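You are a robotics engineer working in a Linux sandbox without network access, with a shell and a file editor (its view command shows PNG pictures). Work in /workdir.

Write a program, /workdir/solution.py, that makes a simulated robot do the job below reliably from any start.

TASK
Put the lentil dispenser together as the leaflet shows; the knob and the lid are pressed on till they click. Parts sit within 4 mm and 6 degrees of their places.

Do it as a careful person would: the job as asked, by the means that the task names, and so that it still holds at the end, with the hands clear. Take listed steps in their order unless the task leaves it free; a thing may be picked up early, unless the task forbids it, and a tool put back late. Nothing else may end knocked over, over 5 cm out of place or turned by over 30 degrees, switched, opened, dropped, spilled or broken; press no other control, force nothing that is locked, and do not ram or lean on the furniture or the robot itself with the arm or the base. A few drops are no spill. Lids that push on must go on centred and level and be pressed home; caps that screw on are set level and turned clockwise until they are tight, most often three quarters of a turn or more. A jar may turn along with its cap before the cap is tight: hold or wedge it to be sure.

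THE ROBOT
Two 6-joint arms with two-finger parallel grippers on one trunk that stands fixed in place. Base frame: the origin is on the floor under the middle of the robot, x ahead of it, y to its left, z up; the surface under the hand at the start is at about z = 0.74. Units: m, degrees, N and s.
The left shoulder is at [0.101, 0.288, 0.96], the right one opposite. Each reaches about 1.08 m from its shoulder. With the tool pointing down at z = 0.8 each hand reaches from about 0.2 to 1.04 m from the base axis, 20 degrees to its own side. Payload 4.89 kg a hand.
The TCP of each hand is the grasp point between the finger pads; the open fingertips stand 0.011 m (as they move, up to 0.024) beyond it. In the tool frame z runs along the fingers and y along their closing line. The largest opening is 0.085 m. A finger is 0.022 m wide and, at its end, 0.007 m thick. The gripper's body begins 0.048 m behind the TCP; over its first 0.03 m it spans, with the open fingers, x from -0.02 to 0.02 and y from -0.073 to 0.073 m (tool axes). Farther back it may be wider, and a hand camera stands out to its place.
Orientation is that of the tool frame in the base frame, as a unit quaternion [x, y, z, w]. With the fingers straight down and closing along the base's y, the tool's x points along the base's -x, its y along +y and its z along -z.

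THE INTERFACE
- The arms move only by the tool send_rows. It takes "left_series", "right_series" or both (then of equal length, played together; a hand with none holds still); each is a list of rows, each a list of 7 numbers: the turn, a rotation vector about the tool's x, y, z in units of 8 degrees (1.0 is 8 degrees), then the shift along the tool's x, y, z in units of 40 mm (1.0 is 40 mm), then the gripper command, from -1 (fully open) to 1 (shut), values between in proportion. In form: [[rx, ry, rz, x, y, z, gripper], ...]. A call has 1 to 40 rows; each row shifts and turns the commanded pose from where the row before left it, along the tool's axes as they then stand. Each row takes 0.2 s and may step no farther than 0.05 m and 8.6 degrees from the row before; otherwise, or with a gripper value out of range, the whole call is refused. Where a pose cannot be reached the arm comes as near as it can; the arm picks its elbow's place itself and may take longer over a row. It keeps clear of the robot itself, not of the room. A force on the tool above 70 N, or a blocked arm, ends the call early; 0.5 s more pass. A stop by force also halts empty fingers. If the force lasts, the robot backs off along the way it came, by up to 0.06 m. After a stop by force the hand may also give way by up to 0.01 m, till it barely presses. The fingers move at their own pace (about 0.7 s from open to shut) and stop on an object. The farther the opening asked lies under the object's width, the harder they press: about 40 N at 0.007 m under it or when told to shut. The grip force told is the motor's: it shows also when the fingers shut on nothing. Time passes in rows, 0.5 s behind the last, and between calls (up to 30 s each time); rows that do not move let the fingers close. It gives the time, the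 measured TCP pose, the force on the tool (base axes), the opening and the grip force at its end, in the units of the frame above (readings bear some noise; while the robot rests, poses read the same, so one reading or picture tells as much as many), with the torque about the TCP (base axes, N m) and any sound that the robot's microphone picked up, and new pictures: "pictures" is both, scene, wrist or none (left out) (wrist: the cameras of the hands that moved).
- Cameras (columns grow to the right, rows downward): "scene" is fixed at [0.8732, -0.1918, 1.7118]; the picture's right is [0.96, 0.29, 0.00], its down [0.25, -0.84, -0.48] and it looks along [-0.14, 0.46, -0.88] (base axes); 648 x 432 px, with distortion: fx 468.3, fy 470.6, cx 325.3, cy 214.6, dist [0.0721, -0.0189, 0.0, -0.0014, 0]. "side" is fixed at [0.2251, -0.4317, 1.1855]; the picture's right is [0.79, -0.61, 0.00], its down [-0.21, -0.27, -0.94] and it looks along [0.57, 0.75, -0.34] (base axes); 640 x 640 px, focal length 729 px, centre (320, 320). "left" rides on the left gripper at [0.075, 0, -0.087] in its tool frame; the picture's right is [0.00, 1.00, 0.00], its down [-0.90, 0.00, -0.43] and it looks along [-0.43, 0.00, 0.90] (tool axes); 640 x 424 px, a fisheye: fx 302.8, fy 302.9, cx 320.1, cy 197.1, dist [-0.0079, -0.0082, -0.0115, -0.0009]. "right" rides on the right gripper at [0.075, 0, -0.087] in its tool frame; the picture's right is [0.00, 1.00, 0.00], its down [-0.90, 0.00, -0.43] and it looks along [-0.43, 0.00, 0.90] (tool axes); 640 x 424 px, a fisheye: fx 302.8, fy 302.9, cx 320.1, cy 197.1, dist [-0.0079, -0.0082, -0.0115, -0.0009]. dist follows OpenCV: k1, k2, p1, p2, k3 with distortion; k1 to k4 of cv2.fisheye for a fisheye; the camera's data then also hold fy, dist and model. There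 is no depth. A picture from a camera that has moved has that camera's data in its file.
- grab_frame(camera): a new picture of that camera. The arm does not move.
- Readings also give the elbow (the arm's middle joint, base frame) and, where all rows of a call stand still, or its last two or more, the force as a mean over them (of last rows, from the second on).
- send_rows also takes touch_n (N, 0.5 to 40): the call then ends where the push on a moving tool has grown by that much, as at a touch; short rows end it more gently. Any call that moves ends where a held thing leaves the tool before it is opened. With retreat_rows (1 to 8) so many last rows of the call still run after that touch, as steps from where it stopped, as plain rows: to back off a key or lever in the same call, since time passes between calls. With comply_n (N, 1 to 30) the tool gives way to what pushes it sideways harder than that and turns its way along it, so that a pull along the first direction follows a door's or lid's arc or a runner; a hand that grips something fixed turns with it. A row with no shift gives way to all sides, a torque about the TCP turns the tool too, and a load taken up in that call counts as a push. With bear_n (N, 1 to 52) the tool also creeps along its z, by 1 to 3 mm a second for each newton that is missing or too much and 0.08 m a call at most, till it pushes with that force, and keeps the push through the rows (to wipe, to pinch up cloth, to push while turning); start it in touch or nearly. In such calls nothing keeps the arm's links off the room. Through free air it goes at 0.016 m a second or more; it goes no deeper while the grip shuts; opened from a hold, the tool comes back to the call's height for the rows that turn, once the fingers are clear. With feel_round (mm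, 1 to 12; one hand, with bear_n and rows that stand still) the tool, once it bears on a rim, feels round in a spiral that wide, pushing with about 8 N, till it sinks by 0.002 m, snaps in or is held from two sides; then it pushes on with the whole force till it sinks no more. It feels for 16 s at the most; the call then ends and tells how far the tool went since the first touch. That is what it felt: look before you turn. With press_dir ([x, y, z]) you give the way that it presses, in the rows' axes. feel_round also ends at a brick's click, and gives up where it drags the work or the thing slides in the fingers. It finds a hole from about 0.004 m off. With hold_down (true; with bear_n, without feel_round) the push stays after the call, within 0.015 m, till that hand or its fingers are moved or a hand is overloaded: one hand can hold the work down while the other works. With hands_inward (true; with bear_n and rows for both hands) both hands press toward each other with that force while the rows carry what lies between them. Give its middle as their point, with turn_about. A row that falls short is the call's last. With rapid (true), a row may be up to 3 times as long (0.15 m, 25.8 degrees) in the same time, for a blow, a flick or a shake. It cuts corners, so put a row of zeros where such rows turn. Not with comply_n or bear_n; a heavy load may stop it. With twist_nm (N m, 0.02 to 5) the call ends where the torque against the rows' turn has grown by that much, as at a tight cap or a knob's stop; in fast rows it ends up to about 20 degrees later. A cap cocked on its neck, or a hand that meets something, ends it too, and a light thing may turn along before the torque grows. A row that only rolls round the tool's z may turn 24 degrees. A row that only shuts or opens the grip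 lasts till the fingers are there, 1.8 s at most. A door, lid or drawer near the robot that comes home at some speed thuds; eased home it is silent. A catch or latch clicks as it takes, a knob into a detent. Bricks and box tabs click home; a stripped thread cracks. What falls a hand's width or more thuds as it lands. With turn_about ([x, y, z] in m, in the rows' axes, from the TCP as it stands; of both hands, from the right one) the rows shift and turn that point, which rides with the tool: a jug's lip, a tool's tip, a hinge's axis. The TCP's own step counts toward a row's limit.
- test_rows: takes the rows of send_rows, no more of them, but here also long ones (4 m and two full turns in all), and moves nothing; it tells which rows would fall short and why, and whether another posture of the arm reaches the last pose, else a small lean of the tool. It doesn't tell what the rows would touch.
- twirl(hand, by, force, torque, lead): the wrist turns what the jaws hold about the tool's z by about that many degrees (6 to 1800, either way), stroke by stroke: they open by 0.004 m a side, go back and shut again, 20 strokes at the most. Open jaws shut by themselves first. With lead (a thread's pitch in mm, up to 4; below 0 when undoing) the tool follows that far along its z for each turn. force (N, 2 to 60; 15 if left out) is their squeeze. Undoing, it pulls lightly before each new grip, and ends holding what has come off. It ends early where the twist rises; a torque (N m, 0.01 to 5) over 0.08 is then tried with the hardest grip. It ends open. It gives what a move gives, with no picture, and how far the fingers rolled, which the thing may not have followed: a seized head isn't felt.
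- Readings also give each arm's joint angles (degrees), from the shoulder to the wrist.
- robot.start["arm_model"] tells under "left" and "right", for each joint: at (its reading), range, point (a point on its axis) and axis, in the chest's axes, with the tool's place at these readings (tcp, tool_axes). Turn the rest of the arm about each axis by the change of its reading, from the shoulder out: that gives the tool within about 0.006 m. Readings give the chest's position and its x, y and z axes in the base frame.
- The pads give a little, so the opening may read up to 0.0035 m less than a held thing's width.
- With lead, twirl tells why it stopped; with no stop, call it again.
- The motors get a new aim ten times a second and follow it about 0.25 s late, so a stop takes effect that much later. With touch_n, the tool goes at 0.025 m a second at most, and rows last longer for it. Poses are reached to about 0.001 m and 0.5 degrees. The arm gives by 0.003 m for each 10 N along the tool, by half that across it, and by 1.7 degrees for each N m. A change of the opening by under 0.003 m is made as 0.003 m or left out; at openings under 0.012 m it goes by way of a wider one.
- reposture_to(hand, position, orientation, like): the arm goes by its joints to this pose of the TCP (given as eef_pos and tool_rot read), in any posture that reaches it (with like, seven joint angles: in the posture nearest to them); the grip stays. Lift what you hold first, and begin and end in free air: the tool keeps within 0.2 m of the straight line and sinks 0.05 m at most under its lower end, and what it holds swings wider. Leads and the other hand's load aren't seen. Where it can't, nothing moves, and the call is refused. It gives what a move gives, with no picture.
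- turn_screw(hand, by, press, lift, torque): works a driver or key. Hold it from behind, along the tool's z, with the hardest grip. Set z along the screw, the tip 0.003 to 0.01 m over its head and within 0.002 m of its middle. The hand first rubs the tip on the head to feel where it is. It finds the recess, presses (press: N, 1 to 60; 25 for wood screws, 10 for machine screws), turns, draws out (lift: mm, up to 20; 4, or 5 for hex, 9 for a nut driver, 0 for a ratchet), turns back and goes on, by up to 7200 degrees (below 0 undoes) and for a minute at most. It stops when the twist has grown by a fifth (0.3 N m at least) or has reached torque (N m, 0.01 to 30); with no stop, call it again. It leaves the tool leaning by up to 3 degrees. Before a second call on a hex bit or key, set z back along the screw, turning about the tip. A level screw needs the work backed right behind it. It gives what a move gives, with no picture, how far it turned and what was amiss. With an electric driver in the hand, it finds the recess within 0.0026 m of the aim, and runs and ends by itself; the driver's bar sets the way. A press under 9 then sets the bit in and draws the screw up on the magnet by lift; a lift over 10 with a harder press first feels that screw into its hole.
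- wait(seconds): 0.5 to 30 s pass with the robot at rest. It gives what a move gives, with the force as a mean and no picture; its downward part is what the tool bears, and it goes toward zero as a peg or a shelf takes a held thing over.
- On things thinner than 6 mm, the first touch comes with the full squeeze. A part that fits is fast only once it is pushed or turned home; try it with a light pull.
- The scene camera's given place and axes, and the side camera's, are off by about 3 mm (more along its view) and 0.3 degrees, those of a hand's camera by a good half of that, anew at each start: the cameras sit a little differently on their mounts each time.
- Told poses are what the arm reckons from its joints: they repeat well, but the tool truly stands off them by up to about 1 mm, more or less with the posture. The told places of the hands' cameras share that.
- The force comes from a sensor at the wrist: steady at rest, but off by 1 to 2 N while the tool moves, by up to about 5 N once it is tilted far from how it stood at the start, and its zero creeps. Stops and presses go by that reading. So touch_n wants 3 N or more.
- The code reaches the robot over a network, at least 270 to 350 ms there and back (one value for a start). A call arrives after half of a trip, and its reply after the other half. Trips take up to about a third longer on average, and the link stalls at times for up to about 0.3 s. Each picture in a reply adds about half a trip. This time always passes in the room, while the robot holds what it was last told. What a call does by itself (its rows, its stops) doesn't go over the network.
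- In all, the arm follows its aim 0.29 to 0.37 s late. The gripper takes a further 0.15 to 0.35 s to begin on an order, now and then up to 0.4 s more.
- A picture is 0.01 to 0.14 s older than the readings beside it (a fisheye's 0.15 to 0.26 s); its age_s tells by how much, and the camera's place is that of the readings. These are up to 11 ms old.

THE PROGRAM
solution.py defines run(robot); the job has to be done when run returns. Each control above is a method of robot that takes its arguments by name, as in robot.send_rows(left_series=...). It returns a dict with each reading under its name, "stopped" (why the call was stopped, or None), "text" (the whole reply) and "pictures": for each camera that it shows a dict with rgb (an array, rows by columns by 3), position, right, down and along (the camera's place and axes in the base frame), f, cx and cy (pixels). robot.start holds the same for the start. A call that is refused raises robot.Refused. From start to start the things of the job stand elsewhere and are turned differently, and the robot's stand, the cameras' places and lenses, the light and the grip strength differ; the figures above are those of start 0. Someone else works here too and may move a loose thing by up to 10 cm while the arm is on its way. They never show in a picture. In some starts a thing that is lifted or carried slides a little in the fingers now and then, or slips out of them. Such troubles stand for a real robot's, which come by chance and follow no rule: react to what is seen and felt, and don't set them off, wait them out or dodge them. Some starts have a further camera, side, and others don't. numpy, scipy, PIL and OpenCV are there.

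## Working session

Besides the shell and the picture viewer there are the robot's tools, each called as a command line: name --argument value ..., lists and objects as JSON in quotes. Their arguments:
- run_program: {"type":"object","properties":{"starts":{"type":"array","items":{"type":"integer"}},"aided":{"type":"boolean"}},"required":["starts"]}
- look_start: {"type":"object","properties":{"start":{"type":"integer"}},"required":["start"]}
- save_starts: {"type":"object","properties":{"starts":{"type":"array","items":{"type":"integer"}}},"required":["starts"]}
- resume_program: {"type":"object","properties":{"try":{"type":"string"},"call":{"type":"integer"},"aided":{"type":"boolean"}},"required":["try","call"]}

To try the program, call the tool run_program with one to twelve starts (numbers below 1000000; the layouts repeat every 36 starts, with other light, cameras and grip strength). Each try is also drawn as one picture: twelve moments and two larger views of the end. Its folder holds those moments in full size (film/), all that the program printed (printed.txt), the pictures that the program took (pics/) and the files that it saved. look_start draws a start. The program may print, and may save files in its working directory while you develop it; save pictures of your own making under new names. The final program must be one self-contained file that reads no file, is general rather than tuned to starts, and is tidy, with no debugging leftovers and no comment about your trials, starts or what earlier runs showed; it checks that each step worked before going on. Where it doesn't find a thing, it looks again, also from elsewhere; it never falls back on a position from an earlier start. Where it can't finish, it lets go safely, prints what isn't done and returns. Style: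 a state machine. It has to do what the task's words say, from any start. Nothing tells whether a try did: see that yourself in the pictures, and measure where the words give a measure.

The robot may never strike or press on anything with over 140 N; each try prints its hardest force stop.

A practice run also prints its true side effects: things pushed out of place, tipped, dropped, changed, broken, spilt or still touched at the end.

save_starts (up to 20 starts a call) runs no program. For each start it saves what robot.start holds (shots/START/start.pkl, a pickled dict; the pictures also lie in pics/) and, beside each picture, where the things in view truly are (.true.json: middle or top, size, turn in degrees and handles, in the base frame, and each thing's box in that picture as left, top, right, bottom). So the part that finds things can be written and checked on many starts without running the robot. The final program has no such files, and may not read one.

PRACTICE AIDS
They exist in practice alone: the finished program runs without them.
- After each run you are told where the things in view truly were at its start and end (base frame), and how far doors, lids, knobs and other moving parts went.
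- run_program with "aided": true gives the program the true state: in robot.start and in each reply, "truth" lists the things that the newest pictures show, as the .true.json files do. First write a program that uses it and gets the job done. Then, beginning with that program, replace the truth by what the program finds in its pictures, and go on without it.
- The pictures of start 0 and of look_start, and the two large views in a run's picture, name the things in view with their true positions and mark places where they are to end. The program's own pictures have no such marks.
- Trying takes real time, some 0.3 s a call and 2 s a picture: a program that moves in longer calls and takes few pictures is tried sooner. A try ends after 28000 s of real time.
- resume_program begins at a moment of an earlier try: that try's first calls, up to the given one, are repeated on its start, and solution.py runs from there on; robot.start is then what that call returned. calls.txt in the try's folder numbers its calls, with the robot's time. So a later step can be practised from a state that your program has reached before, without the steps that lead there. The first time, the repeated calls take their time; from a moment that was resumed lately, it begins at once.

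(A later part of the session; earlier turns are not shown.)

```bash
cd /workdir; wc -l src/*.py; cat src/g_job.py
```

```text
   102 src/a_base.py
   394 src/b_shapes.py
   169 src/c_arm.py
   383 src/d_vision.py
   307 src/e_world.py
   347 src/f_plan.py
   569 src/g_job.py
  2271 total


# ------------------------------------------------------------ the state machine

SURVEY = (('right', -0.29, -30), ('right', -0.29, 20), ('right', -0.29, 75), ('left', -0.12, -75), ('left', -0.05, -10),
          ('left', 0.03, 70), ('left', 0.3, 70), ('left', 0.3, 0), ('left', 0.28, -70))    # hand, y on the board, yaw
NUDGES = ((0, 0), (0, 0), (1, 0), (-1, 0), (0, 1), (0, -1), (1.5, 1.5), (-1.5, -1.5), (1.5, -1.5), (-1.5, 1.5))
SEARCHES, SETBACKS = 4, 8       # for each part, before the job is given up
GIVE, GIVE_ACROSS = 0.45 * MM, 0.15 * MM        # how far an arm gives for each newton


class GiveUp(Exception):
    pass


class Job:
    """Each state is a method that does one step, checks it, and returns the next state."""

    def __init__(self, robot):
        self.robot = robot
        self.left, self.right = Arm(robot, 'left'), Arm(robot, 'right')
        self.world = self.planner = self.move = None
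        self.in_hand = None         # the held part's pose in the tool frame
        self.as_grasped = None      # the same when the fingers had just closed
        self.weight = 0.0
        self.stand = None           # foot's pose and sway as the left arm knows them, while it holds the housing
        self.inspected = True       # whether the dispenser need not be looked over
        self.misses = 0             # of the seat, with the present grasp
        self.searches, self.setbacks = Counter(), Counter()

    def run(self):
        state = self.locate_board
        while state:
            try:
                state = state()
            except (Trouble, GiveUp, self.robot.Refused) as trouble:
                state = self.after(trouble, state)

    def after(self, trouble, state):
        print(f'{state.__name__}: {trouble}')
        name = self.move.name if self.move else 'search'
        self.setbacks[name] += 1
        if isinstance(trouble, Blocked) and state in (self.approach, self.grasp, self.carry, self.aim, self.insert):
            self.arm.mishaps.append((self.move.pick if self.in_hand is None else self.move.put).tool)
        if state in (self.push_wheel, self.finish):
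            return self.stand_up if state == self.push_wheel else self.report
        if isinstance(trouble, GiveUp) or self.setbacks[name] > SETBACKS:
            return self.finish
        return self.recover

    @property
    def arm(self):
        return self.move.arm

    @property
    def part(self):
        return self.world.parts[self.move.name]

    @property
    def seat(self):
        """The seat that the present move goes to, if it goes to one."""
        return SEATS.get(self.move.name) if self.move.final else None

    def other(self, arm):
        return self.right if arm is self.left else self.left

    # ---- moving and looking

    def obstacles(self, arm):
        """What an arm has to keep clear of, the other hand included."""
        other = self.other(arm)
        held = [self.part] if self.in_hand is not None else []
        return self.world.obstacles(held) + hand_blocks(other.tool, other.gap)

    def travel(self, arm, goal):
        load = apply(self.in_hand, self.part.shape.points) if self.in_hand is not None and arm is self.arm else None
        gap = arm.gap if load is not None else max(arm.gap, arm.opening)
        legs = route(arm, arm.aim, goal, gap, self.obstacles(arm), load)
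        if legs is None:
            raise Blocked(f'the {arm.side} hand has no clear way')
        step = 0.04 if load is None else 0.03
        arm.follow([T for start, end, laps in legs for T in glide(start, end, step, laps)] + [goal])
        if distance(arm.tool, goal) > 0.04:
            raise Blocked(f'the {arm.side} hand did not get where it was sent')
        if distance(arm.tool, goal) > 4 * MM:
            arm.reach(goal)

    def park(self, arm):
        if distance(arm.tool, arm.rest) > 0.02:
            self.travel(arm, arm.rest)

    def look(self, arm):
        view, other = arm.look(), self.other(arm)
        view.hands.append((gripper_at(other.gap).mesh, other.tool))
        return view

    def tour(self, stops):
        """Pictures of each (arm, target, reach, yaw) that can be got at."""
        views = []
        for arm, target, reach, yaw in stops:
            self.park(self.other(arm))
            goal = viewpoint(arm, target, reach, yaw, self.obstacles(arm))
            if goal is not None:
                arm.opening = OPEN
                self.travel(arm, goal)
                views.append(self.look(arm))
        return views

    def survey_stops(self, x=0.02, stretch=1.0, more_yaw=0):
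        return [(getattr(self, side), apply(self.world.board.pose, (x, stretch * y, 0)), 0.31, yaw + more_yaw)
                for side, y, yaw in SURVEY]

    def stops_round(self, target, reach, yaws):
        arm = self.left if self.world.board.pose[1, 3] - target[1] < 0.2 else self.right
        return [(arm, target, reach, heading(target - arm.base) + yaw) for yaw in yaws]

    def measure_dispenser(self, *views):
        if not (views and self.world.measure_dispenser(views, 2 if views[0].arm is self.left else 4)):
            self.inspected = False
            raise Trouble('the dispenser is not seen as it stood')

    def measure_in_hand(self, view):
        """Fits the held part as it was grasped, and as it would lie had it slid or drooped in the fingers."""
        part, tool = self.part, view.tool
        pads, held = tool @ shift(z=tip_reach(self.arm.gap) - 8 * MM), tool @ self.as_grasped
        closing = tool[:3, 1]
        downs = [unit(closing * closing[2] - Z)] + [tool[:3, 2]] * (angle_between(tool[:3, 2], -Z) > 20)
        lever = np.cross(part.at(held).centre - pads[:3, 3], -Z) @ closing
        droops = np.sign(lever) * np.array((5, 10, 18) if abs(lever) > 10 * MM else ())
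        shifted = [tool @ self.in_hand, *(moved(held, down * mm * MM) for down, mm in product(downs, (4, 8, 13))),
                   *(pads @ turn(Y, droop) @ inverse(pads) @ held for droop in droops)]
        tilt, odds = (0.2, 0.15) if part.name == 'knob' else (1.5, 0.06)    # seen end on, the knob tells little
        tight, wide = spread(1, 0.3, 1.5, 0.5, tilt, 1), spread(3, 0.3, 8, 0.5, 5 * tilt, 1.5)
        trials = [(held, tight, 6, 0), *((T, tight, 6, odds) for T in shifted), (held, wide, 60, odds + 0.11)]
        fits = [(Fit([part.at(T)], slop, [view], frame=pads).settle(tries), odds) for T, slop, tries, odds in trials]
        fit = max(fits, key=lambda trial: trial[0].score() - trial[1])[0]
        if fit.score() > LIKELY:
            self.in_hand = inverse(tool) @ fit.pose
        part.pose = tool @ self.in_hand

    def goal_tool(self):
        """The tool's pose with the held part at its goal."""
        move = self.move
        goal = self.world.seat(self.part) if self.seat else move.goal
        return goal @ move.put.turn @ inverse(move.pick.turn) @ inverse(self.in_hand)

    def way_in(self):
        """The direction in which the held part goes to its goal, and how far it has to go from where it waits."""
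        seat = self.seat
        if not seat:
            return -Z, 0.025
        return self.world.parts[seat.carrier].pose[:3, :3] @ seat.way, seat.travel * MM + HOVER

    # ---- states: finding the parts

    def locate_board(self):
        arms = {'left': self.left, 'right': self.right}
        views = [View(picture, arms.get(camera)) for camera, picture in self.robot.start['pictures'].items()]
        for yaw in (0, -40, 40, None):
            board, contrast = find_board(views)
            if contrast > 0.05:
                self.world = World(board)
                self.planner = Planner(self.world, self.left, self.right)
                return self.survey
            for arm in arms.values() if yaw is not None else ():
                arm.follow(glide(arm.aim, tool_pose(arm.rest[:3, 3] + 0.12 * Z, yaw, 15)))
                views.append(arm.look())
        raise GiveUp('the board with the parts is not found')

    def survey(self):
        views = self.tour(self.survey_stops())
        for arm in (self.left, self.right):
            aim_camera(arm, [view for view in views if view.arm is arm][:3])
        scene = View(self.robot.start['pictures']['scene'])
        self.world.measure_furniture(scene, [view for view in views if view.arm is self.left])
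        chart = Chart(views, self.world.board.pose)
        self.world.mark_cloth(chart)
        self.world.find(chart)
        return self.choose

    def search(self):
        """Looks for a missing part, first round where it was last seen, then all over from ever other sides."""
        world = self.world
        part = min(world.missing(), key=lambda part: self.searches[part.name])
        self.searches[part.name] += 1
        count = self.searches[part.name]
        if count == 1 and part.name in world.last_seen:
            stops = self.stops_round(np.r_[world.last_seen[part.name].centre[:2], BOARD_Z], 0.3, (-70, 0, 70))
        else:
            stops = self.survey_stops(*((0.08, 1.3, 30) if count % 2 else (-0.03, 1.1, -25)))
        world.find(Chart(self.tour(stops), world.board.pose))
        if world.foot.pose is not None and world.parts['tray'].seated and not world.foot.seated:
            world.foot.pose, world.foot.seated = nearest_like(world.foot, world.last_seen['foot'].pose), True
            world.arrange()
        return self.choose

    def confirm(self):
        """Looks closely, from two sides, at a part whose find is in doubt."""
        part = next(part for part in self.world.known() if part.doubtful)
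        self.world.confirm(part, self.tour(self.stops_round(part.centre, 0.21, (-45, 45))))
        return self.choose

    def inspect(self):
        """Looks the dispenser over from both ends, where a lean shows plainly."""
        world, foot = self.world, self.world.foot
        middle, yaw = apply(foot.pose, 0.1 * Z), heading(foot.pose[:3, 0])
        views = self.tour([(self.left, middle, 0.25, yaw + more) for more in (0, 180)])
        self.inspected = True
        if not world.measure_dispenser(views, 6):
            world.lose(foot)
        return self.choose

    def choose(self):
        world = self.world
        due = next((part for part in world.parts.values() if not part.seated), None)
        if not self.inspected:
            return self.inspect
        if due is None:
            return self.finish if world.stands_straight() else self.hold_handle
        if any(part.doubtful for part in world.known()):
            return self.confirm
        if any(self.searches[part.name] < SEARCHES for part in world.missing()):
            return self.search
        if due.pose is None:
            raise GiveUp(f'the {due.name} is not found')
        self.move, self.misses = self.planner.next_move(due), 0
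        if self.move is None:
            for part in world.known():
                if part is due or not (part.seated or is_upright(part)):
                    world.refute(part)
            raise Trouble(f'no way is seen to bring the {due.name} to its place')
        return self.approach if self.move.grasp else self.view_foot

    def view_foot(self):
        self.tour([(self.left, self.part.centre, 0.22, 0)])
        return self.check

    # ---- states: taking a part

    def pick_tool(self):
        return self.part.pose @ self.move.pick.turn @ self.move.grasp.tool

    def close_in(self, arm, tool, part):
        arm.reach(tool @ shift(z=-0.045))
        if arm.feel(tool[:3, 2] * 0.045, touch_n=6) and distance(arm.tool, tool) > 3 * MM:
            raise Blocked(f'the hand met something on its way to the {part.name}')

    def clasp(self, arm, width, part):
        arm.set_gap(0)
        if not -4.5 * MM < arm.gap - width < 2.5 * MM:
            raise Blocked(f'the fingers did not close squarely on the {part.name}')

    def approach(self):
        """Goes to where the hand looks at the part, and measures it anew."""
        arm, part = self.arm, self.part
        self.park(self.other(arm))
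        arm.opening = self.move.pick.opening
        self.travel(arm, self.pick_tool() @ shift(z=-BACK_OFF))
        views, others = [self.look(arm)], self.world.covers([part])
        fit = likeliest([fit_resting(twin, views, others, 3.5, 48) for twin in doubles(part)])
        if fit.score() < LIKELY:
            self.world.lose(part)
            raise Trouble(f'the {part.name} is no longer where it was')
        self.searches[part.name] = 0
        off, turned = misfit(part, fit.pose)
        part.pose = fit.pose
        if off > 8 * MM or turned > 10:
            raise Trouble(f'the {part.name} lies otherwise than it seemed')
        return self.grasp

    def grasp(self):
        arm, part, grasp = self.arm, self.part, self.move.grasp
        self.close_in(arm, self.pick_tool(), part)
        view = self.look(arm)
        fit = fit_resting(part, [view], self.world.covers([part]), 1.0, 4)
        if fit.score() < FAINT:
            self.world.lose(part)
            raise Trouble(f'the {part.name} is not between the fingers')
        part.pose = fit.pose
        unloaded = arm.steady_force()
        try:
            self.clasp(arm, grasp.width, part)
        except Blocked:
            self.world.refute(part)
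            raise
        grip = inverse(arm.tool) @ self.pick_tool()
        square = pose(grip[:3, 3] * (1, 0, 1)) @ align(grip[:3, 1], Y) @ pose(rotation=grip[:3, :3])
        self.in_hand = self.as_grasped = square @ inverse(self.move.pick.turn @ grasp.tool)
        arm.follow(glide(arm.aim, moved(arm.aim, 0.03 * Z), 0.015), free=False)
        self.weight = max(0.0, float((unloaded - arm.steady_force())[2]))
        return self.hold_housing if self.seat is SEATS['knob'] else self.carry

    def hold_housing(self):
        """The left hand takes hold of the housing, to bear the push on the knob."""
        self.take_hold(BY_HOUSING)
        self.stand = self.world.foot.pose, self.world.sway
        return self.carry

    def take_hold(self, steadying):
        left, part = self.left, self.world.parts[steadying.name]
        left.opening = steadying.opening
        self.travel(left, steadying.tool(left, part.pose) @ shift(z=-BACK_OFF))
        self.measure_dispenser(self.look(left))
        self.close_in(left, steadying.tool(left, part.pose), part)
        self.clasp(left, steadying.width, part)

    # ---- states: putting it in

    def carry(self):
        way, length = self.way_in()
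        self.travel(self.arm, moved(self.goal_tool(), -way * length))
        return self.aim

    def aim(self):
        """Measures the part in the hand and its seat in one picture, until the hand stands before the seat."""
        arm = self.arm
        for _ in range(4):
            view = self.look(arm)
            if abs(arm.gap - self.move.grasp.width) > 6 * MM:
                raise Trouble('the fingers have closed further')
            self.measure_in_hand(view)
            if self.seat:
                self.measure_dispenser(view)
            way, length = self.way_in()
            waiting = moved(self.goal_tool(), -way * length)
            if distance(arm.tool, waiting) < 2.5 * MM and angle(arm.tool, waiting) < 2:
                return self.insert
            lowest_tool = self.goal_tool() if self.move.final else waiting
            if clearance(arm, lowest_tool, arm.gap, self.obstacles(arm)) < -MM or arm.posture(lowest_tool).slack[0] < 0:
                break
            arm.reach(waiting)
        raise Trouble(f'the {self.move.name} cannot be put in as it lies in the hand')

    def across(self, way):
        """The two directions at right angles to a way in, as columns."""
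        return (align(-Z, way) @ turn(Z, heading(self.world.foot.pose[:3, 0]) if way[2] < -0.9 else 0))[:3, :2]

    def insert(self):
        """Brings the part on until it bears; the lid is then straightened with the head and pressed home."""
        arm, move, seat = self.arm, self.move, self.seat
        way, length = self.way_in()
        goal = moved(self.goal_tool(), self.across(way) @ NUDGES[self.misses] * 1.5 * MM if seat else 0)
        arm.reach(moved(goal, -way * length))
        zero, arm.clicked = arm.steady_force(), False
        arm.feel(way * (length + (4 if seat else 20) * MM), touch_n=4)
        lid = seat is SEATS['lid']
        if lid:
            motion = self.sway_to(STRAIGHT, sink=1.5 * MM)
            goal, way = motion @ goal, motion[:3, :3] @ way
        short = self.press(goal, way, zero, firmly=lid)
        low, high = (-6, seat.leeway if self.misses else 3) if seat else (-30, 6 if move.final else 18)
        if arm.clicked or not lid and low < short / MM < high:
            return self.release
        print(f'the {move.name} stopped {short / MM:.1f} mm short')
        self.misses += 1
        arm.follow(glide(arm.aim, moved(goal, -way * length), 0.01))
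        if self.misses >= (len(NUDGES) if seat else 2):
            raise Blocked(f'the {move.name} does not go in')
        return self.aim

    def press(self, goal, way, zero, firmly):
        """Pushes on in small steps, giving way sideways, and lets up again; tells how far short of the goal it got.

        A part that catches on the rim is rocked to each side. While the left hand holds the housing, it pushes back.
        """
        arm, seat, holder = self.arm, self.seat, self.stand and self.left
        anchor, strokes = holder and holder.tool, list(NUDGES[2:6] if seat else ())
        for _ in range(50):
            load = zero - arm.force
            push = load @ way - (0 if holder else self.weight)
            drift = (holder.tool - anchor)[:3, 3] @ way if holder else 0.0
            short = (goal[:3, 3] - arm.tool[:3, 3]) @ way + drift
            if firmly and short < seat.leeway * MM:
                enough = 60
            else:
                enough = 3 if not seat or short < 1.5 * MM else 14 if short < (seat.travel - 2) * MM else 7
                if strokes and push > 7 and short > 3 * MM:
                    aside = moved(arm.aim, self.across(way) @ strokes.pop(0) * 2.5 * MM)
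                    arm.follow([aside, aside, arm.aim, arm.aim], free=False)
                    continue
            if push > enough or arm.clicked or short < -8 * MM:
                break
            step = np.clip(min(enough - push + 3, 6) * GIVE, MM, 3 * MM)
            yielding = np.clip(-(load - way * (load @ way)) * 0.7 * GIVE_ACROSS, -MM, MM)
            ways = {arm: [moved(arm.aim, way * (step / 2 if holder else step) + yielding)] * 2}
            if holder:
                ways[holder] = [moved(holder.aim, -way * (0.6 * drift + step / 2 * (push > 3)))] * 2
            send(ways, free=False)
        if arm.clicked:
            arm.follow([moved(arm.aim, way * 1.5 * MM)], free=False)
        eased = {arm: arm.tool, holder: anchor} if holder else {arm: arm.tool}
        send({hand: between(hand.aim, T, (0.3, 0.7, 1)) for hand, T in eased.items()}, free=False)
        return short

    def sway_to(self, lean, sink=0.0):
        """Leads the dispenser's head, which the left hand holds, into this lean; gives the motion that this takes."""
        world, left = self.world, self.left
        motion = world.foot.pose @ leaning(*lean) @ inverse(world.foot.pose @ world.sway)
        left.follow([*line(left.aim, moved(motion @ left.aim, -sink * Z), 3 * MM, 1.5)], free=False)
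        world.set_lean(lean)
        return motion

    def release(self):
        arm, part = self.arm, self.part
        part.pose, self.in_hand, part.seated = arm.tool @ self.in_hand, None, arm.clicked
        if part.seated and part.name == 'lid':
            return self.push_wheel
        self.let_go(arm, self.move.put.opening)
        return self.press_knob if self.stand else self.check_seat if self.seat else self.check

    def touch_knob(self, touch_n):
        """Puts the right hand's shut fingertips on the knob; gives the goal, the way and the force's zero for a push."""
        right, housing = self.right, self.world.parts['housing'].pose
        goal, way = housing @ TIPS_ON_KNOB, housing[:3, 1]
        right.set_gap(0)
        self.travel(right, moved(goal, -way * 0.022))
        zero = right.steady_force()
        right.feel(way * 0.03, touch_n)
        return goal, way, zero

    def leave_knob(self):
        right = self.right
        right.follow(glide(right.aim, moved(right.aim, -0.025 * self.world.foot.pose[:3, 1]), 0.01))
        self.park(right)

    def press_knob(self):
        """Presses the knob, which sits loose on the axle, home with the fingertips: between the pads it would slide."""
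        right, knob = self.right, self.part
        if not knob.seated:
            short = self.press(*self.touch_knob(4), firmly=True)
            knob.seated = right.clicked or abs(short) < 2 * MM
        self.leave_knob()
        if not knob.seated:
            self.world.lose(knob)
            raise Trouble('the knob did not click')
        self.free_housing()
        return self.check_seat

    def let_go(self, arm, opening):
        arm.set_gap(opening)
        arm.follow([*glide(arm.aim, arm.aim @ shift(z=-BACK_OFF), 0.02), arm.aim @ shift(z=-BACK_OFF)])

    def free_housing(self):
        """Lets go of the housing; with the knob on, the head would fall forward, so it is first lowered that way."""
        world = self.world
        world.foot.pose, world.sway, self.stand = *self.stand, None
        world.arrange()
        self.left.feel(-3 * MM * Z, touch_n=5)
        if world.parts['knob'].seated:
            self.sway_to(np.multiply(SLUMPED, 0.9))
            world.set_lean(SLUMPED)
        self.let_go(self.left, OPEN)

    def check(self):
        """Looks at a part that was put down, or at the foot where it is to stay."""
        world, move, part = self.world, self.move, self.part
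        view = self.look(self.arm)
        part.pose = part.pose if move.grasp is None else nearest_like(part.at(move.goal), part.pose)
        fit = fit_resting(part, [view], world.covers([part]), 3.5, 48)
        part.pose = fit.pose
        if fit.score() < LIKELY:
            world.lose(part)
            raise Trouble(f'the {part.name} is not seen where it should be')
        if part is world.foot:
            part.pose, part.seated = self.planner.facing(part.pose), move.final
        return self.choose

    def check_seat(self):
        """Looks whether a part is in its place, if need be from other sides."""
        world, part = self.world, self.part
        for yaws in ((), (-70, 70)):
            stops = self.stops_round(world.seat(part)[:3, 3], 0.23, yaws)
            views = self.tour(stops) if stops else [self.look(self.left)]
            self.measure_dispenser(*views)
            if world.seen_seated(part, views):
                print(f'the {part.name} is in its place')
                return self.choose
        raise Trouble(f'the {part.name} is not seen in its place')

    # ---- states: standing it straight

    def hold_handle(self):
        """Takes the dispenser by the lid again when it has not stayed straight."""
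        self.setbacks['lean'] += 1
        if self.setbacks['lean'] > SETBACKS:
            raise GiveUp('the dispenser does not stay straight')
        self.take_hold(BY_HANDLE)
        self.sway_to(STRAIGHT, sink=MM)
        return self.push_wheel

    def push_wheel(self):
        """Leans the head back and pushes wheel and knob to their rear stop, so that they weigh less to the front."""
        self.measure_dispenser(self.look(self.left))
        self.sway_to((3.5, 5), sink=MM)
        self.touch_knob(5)
        return self.stand_up

    def stand_up(self):
        """The head falls forward at a jolt, so a finger lowers it gently from the backward lean."""
        left = self.left
        self.leave_knob()
        self.sway_to((2, 2))
        for more in (4, 9):
            left.set_gap(BY_HANDLE.width + more * MM)
        left.follow(line(left.aim, moved(left.aim, -8 * MM * self.world.foot.pose[:3, 1]), 0.3 * MM), free=False)
        self.world.set_lean(STRAIGHT)
        self.inspected = False
        self.let_go(left, BY_HANDLE.opening)
        return self.choose

    # ---- states: when something went wrong, and the end

    def recover(self):
        """Empties the hands and brings them into free air."""
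        for arm in (self.left, self.right):
            arm.steady_force()
        if self.in_hand is not None and abs(self.arm.gap - self.move.grasp.width) > 6 * MM:
            self.part.pose, self.in_hand = self.arm.tool @ self.in_hand, None
            self.world.lose(self.part)
        if self.stand is not None:
            self.free_housing()
        if self.in_hand is not None:
            return self.set_aside
        for arm in (self.left, self.right) if self.world else ():
            if arm.opening == 0 or clearance(arm, arm.tool, arm.gap, self.obstacles(arm)) < 0.02:
                self.let_go(arm, max(arm.opening, arm.gap + 0.01 * (arm.opening == 0)))
        return self.choose if self.world and self.world.known() else self.survey if self.world else self.locate_board

    def set_aside(self):
        """Finds a free spot for the part as it lies in the hand, so that it can be taken anew."""
        arm, part, move = self.arm, self.part, self.move
        self.park(self.other(arm))
        obstacles = self.obstacles(arm)
        for lift, up in product((0, 12 * MM), part.shape.ups):
            for spot, like in product(self.planner.free_spots(part, up, obstacles), part.shape.turns):
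                tool = moved(spot.pose @ like @ inverse(self.in_hand), lift * Z)
                slack = arm.posture([tool, tool @ shift(z=-BACK_OFF)]).slack.min()
                if (angle_between(tool[:3, 2], -Z) < 62 and slack > 0.01
                        and clearance(arm, tool, move.pick.opening, obstacles) > 1.5 * MM):
                    put = Hold(0.0, like @ move.pick.turn, tool, move.pick.opening)
                    self.move, self.misses = Move(arm, part.name, move.grasp, move.pick, put, spot.pose, 0.0), 0
                    return self.carry
        raise GiveUp(f'there is no room to put the {part.name} down')

    def finish(self):
        """Lets go of whatever is still held, on what lies beneath, and takes the hands away."""
        if self.stand is not None:
            self.free_housing()
        if self.in_hand is not None:
            arm = self.arm
            arm.feel(Z * (TABLE_Z - arm.tool[2, 3]), touch_n=4 + self.weight)
            self.part.pose, self.in_hand = arm.tool @ self.in_hand, None
            self.let_go(arm, self.move.pick.opening)
        for arm in (self.left, self.right) if self.world else ():
            self.park(arm)
        return self.report

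    def report(self):
        left_out = [name for name in SEATS if not (self.world and self.world.parts[name].seated)]
        if left_out:
            print(f'Not done: the {", the ".join(left_out)}.')
        elif not (self.inspected and self.world.foot.seated and self.world.stands_straight()):
            print('Not done: all parts are on, but the dispenser is not seen standing straight.')
        else:
            print('The dispenser is put together.')


def run(robot):
    Job(robot).run()
```

```bash
cd /workdir; ls runs | tail -12; ls runs/032_start68; tail -60 runs/032_start68/trace.txt | cut -c1-260; cat runs/032_start68/printed.txt
```

```text
031_start58
031_start59
032_start101
032_start61
032_start63
032_start66
032_start67
032_start68
032_start69
032_start70
032_start84
032_start96
calls.txt
film
film.png
log.pkl
pics
printed.txt
solution.py
trace.txt
the bridge is in its place
[150 t302] check_seat 68 59 brid[-0.4  1.1 -0.1] y145 t0 foot[-0.5  1.1 -0.1] y144 t0 tw[-0.2  0.3  0.3  0.   0.4 -0.7]
[150 t302] choose housing left final=True lean 0/0 open 80 c0.0
[152 t307] approach 62 hous[-0.4  0.4  0.2] y137 t0
[159 t321] grasp 74 hous[-0.3  0.7  0.1] y137 t0 gap56.0 w0.6
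[161 t325] aim 74 74 74 44 44 74 53 40 46 48 37 hous[0.1 1.5 0.2] y144 t0 brid[-0.3  0.7  0.1] y145 t0 slip[ 0.  -0.   0.4 -0.   0.6  0. ]
     press -0.5:1/0 -0.7:4/1 -0.5:1/0 lat [ 0.1 -0.3 -0.5]
the housing is in its place
[169 t341] check_seat 56 43 44 55 43 72 hous[-0.2 -0.   0.1] y144 t0 brid[-0.2 -0.1  0.1] y145 t0 tw[ 0.1  1.   0.7 -0.7 -0.4 -0.2]
[169 t341] choose wheel left final=True lean 0/0 open 85 c0.1
[171 t349] approach 60 whee[-0.3  1.5 -0.7] y-90 t90
[181 t367] grasp 81 whee[-0.4  1.  -0.9] y-90 t90 gap75.6 w0.8
[185 t377] aim 29 21 22 78 69 37 43 46 42 73 77 24 21 22 75 69 38 44 49 44 whee[ 0.3  1.3 -0.2] y-36 t90 hous[-0.8  1.8  0.7] y144 t0 slip[-1.1 -0.2 -0.1 -0.1  0.2  0.7] cpu5
     press -1.5:1/1 -1.7:6/1 -1.6:1/1 lat [ 0.   0.3 -1.6]
the wheel is in its place
[193 t394] check_seat 70 35 44 45 41 52 whee[-1.6  1.1  0.3] y-35 t90 hous[-1.1  1.1  0.3] y145 t0 tw[ 1.3  0.1  0.3  0.1 -0.1 -0.5]
[193 t394] choose knob right final=True lean 30/60 open 52 c0.1
[196 t404] approach 77 knob[-1.2 -1.7 -0.3] y-63 t0
[203 t417] grasp 70 knob[-1.  -1.8 -0.2] y-63 t0 gap28.4 w0.9
[211 t436] hold_housing 43 knob[  1.    0.2 -30.2] y-63 t0
[216 t448] aim 59 57 47 48 50 54 55 55 6 8 1 57 3 6 59 57 45 46 51 52 knob[-0.9 -1.3  0.2] y149 t90 hous[-0.4 -2.8 -0.4] y145 t0 slip[-0.4  0.  -0.1  0.   0.  -0. ] cpu10
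     press -1.3:-0/0h0.0 -2.1:3/0h0.9 -2.2:5/0h0.9 -2.3:1/1h1.1 lat [1.7 1.6 0.9]
   call 238 ['heard: snap'] None
     press -2.3:0/1h0.0 -3.0:3/1h1.0 -3.5:6/1h1.2 -4.0:10/1h1.4 -4.0:16/1h1.1 -4.0:22/1h1.0 -3.7:25/1h0.5 -4.3:29/2h0.3! -5.1:31/3h0.3! -5.0:3/2h1.9! lat [3.2 3.9 1.8]
the knob is in its place
[247 t508] check_seat 62 37 53 42 32 66 58 79 knob[-0.9  2.9 -0.1] y93 t99 hous[-0.6  2.3  0.3] y144 t9 tw[ 1.   0.4 -0.3  0.  -0.   0.2] (-3.5, -10.5) sway[-4.5 10.5] true br-5t9
[247 t508] choose canister left final=True lean 0/10 open 85 c0.4
[249 t514] approach 87 cani[-0.2  1.6 -0.1] y41 t0
[259 t531] grasp 72 cani[-0.1  1.6  0.3] y41 t0 gap76.0 w1.2
[270 t553] aim 34 36 31 35 36 12 66 20 43 27 30 31 46 47 47 49 48 46 31 67 cani[-3.8 -4.2 -3.8] y146 t22 hous[-5.8 -6.9 -0.7] y144 t0 slip[ -0.2   0.   11.4  -0.1 -15.4   0.2] (-3.5, -10.5) sway[-5.4 10.5] true br-1t0 cpu7
     press 3.3:1/0 2.4:4/0 1.9:8/1 1.2:12/1 2.3:4/0 lat [ 1.  -0.8  2.3]
the canister is in its place
[282 t574] check_seat 52 37 45 39 33 48 52 45 cani[ 6.7  9.6 -1.8] y144 t20 hous[-0.8 -0.7 -0.8] y144 t11 tw[-0.4 -0.1  0.6  0.2 -0.1  0.1] (-3.5, -10.5) sway[-5.8 10.5] true br-5t11 ca-34t20
[282 t574] choose lid left final=True lean 0/10 open 48 c0.7
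[284 t579] approach 90 lid[ 0.   1.2 -1.2] y157 t0
[294 t597] grasp 90 lid[ 0.4  1.2 -0.9] y157 t0 gap24.0 w0.9
[296 t602] aim 83 83 82 15 13 82 53 37 45 40 33 45 70 lid[ 0.4  1.1 -2.1] y144 t10 cani[ 4.8 10.6 -1.4] y144 t19 slip[-1.2 -0.1  0.5  0.2  0.2  0.2] (-3.5, -10.5) sway[-5.5 10.5] true br-5t11 ca-33t19
     press 11.7:5/1 11.3:9/1 10.9:9/1 10.8:9/1 10.7:8/1 10.4:10/2 10.4:11/2 10.7:4/0 lat [ 1.5  0.8 10.7]
the lid stopped 10.4 mm short
[321 t647] aim 53 44 59 50 37 43 83 81 82 80 11 9 84 57 38 47 42 37 42 75 lid[ 0.8  1.2 -2.4] y145 t10 cani[10.9 18.2  1.9] y143 t20 slip[-0.2  0.   0.  -0.1  0.6  0.1] (-3.5, -10.5) sway[-5.7 10.5] true br-5t11 ca-42t20 cpu9
     press 10.3:5/0 10.1:7/0 9.8:11/0 9.8:11/0 9.7:11/1 9.7:11/0 9.7:11/1 10.3:2/1 lat [ 0.6 -0.4 10.3]
the lid stopped 9.7 mm short
aim: the lid cannot be put in as it lies in the hand
[344 t692] aim 46 40 46 40 33 23 79 78 80 72 6 6 80 44 37 45 39 34 25 78 lid[ 0.2  1.4 -2.2] y144 t3 cani[114.6 114.7 147.3] y122 t90 slip[ 0.2 -0.   0.  -0.  -0.1  0.1] (-3, -3) sway[-5.8 4.2] true br-5t3 ca-171t90 cpu9
[348 t701] aim 89 91 88 10 9 91 lid[ 0.2  1.3 -1.4] y90 t0 cani[114.6 114.7 147.3] y122 t90 slip[-0.2  0.  -0.3 -0.1  0.3  0. ] (-3, -3) sway[-5.8 4.2] true br-5t3 ca-171t90
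     press -1.8:1/1 -1.8:6/2 -1.8:1/0 lat [ 0.6 -0.3 -1.8]
[356 t715] check 88 lid[-0.1  2.3 -0.2] y90 t0 (-3, -3) sway[-5.8 4.2] true br-5t3 ca-171t90
[356 t715] choose lid left final=True lean 0/4 open 48 c0.1
[358 t720] approach 93 lid[-0.8  1.4 -1.1] y90 t0
[368 t737] grasp 93 lid[ 0.1  1.7 -0.9] y90 t0 gap24.0 w0.8
   call 369 ['heard: thud'] stopped in row 11 (left hand): the held thing left the tool; the commanded pose is now the measured one
carry: the part left the fingers
[382 t767] search missing ['lid'] doubt [] 0.17
[401 t810] search missing ['lid'] doubt [] 0.10 cpu4
[421 t860] search missing [] doubt ['lid'] 0.11 cpu5
[426 t876] confirm missing ['lid'] doubt [] 0.25
[445 t917] search missing ['lid'] doubt [] 0.10 cpu4
choose: the lid is not found
Not done: the lid.
real s 1419 rows/pics [1092.  122.] cpu 123 setbacks {'lid': 3}
the lid stopped 10.4 mm short
the lid stopped 9.7 mm short
aim: the lid cannot be put in as it lies in the hand
carry: the part left the fingers
choose: the lid is not found
Not done: the lid.
real s 1419 rows/pics [1092.  122.] cpu 123 setbacks {'lid': 3}
```

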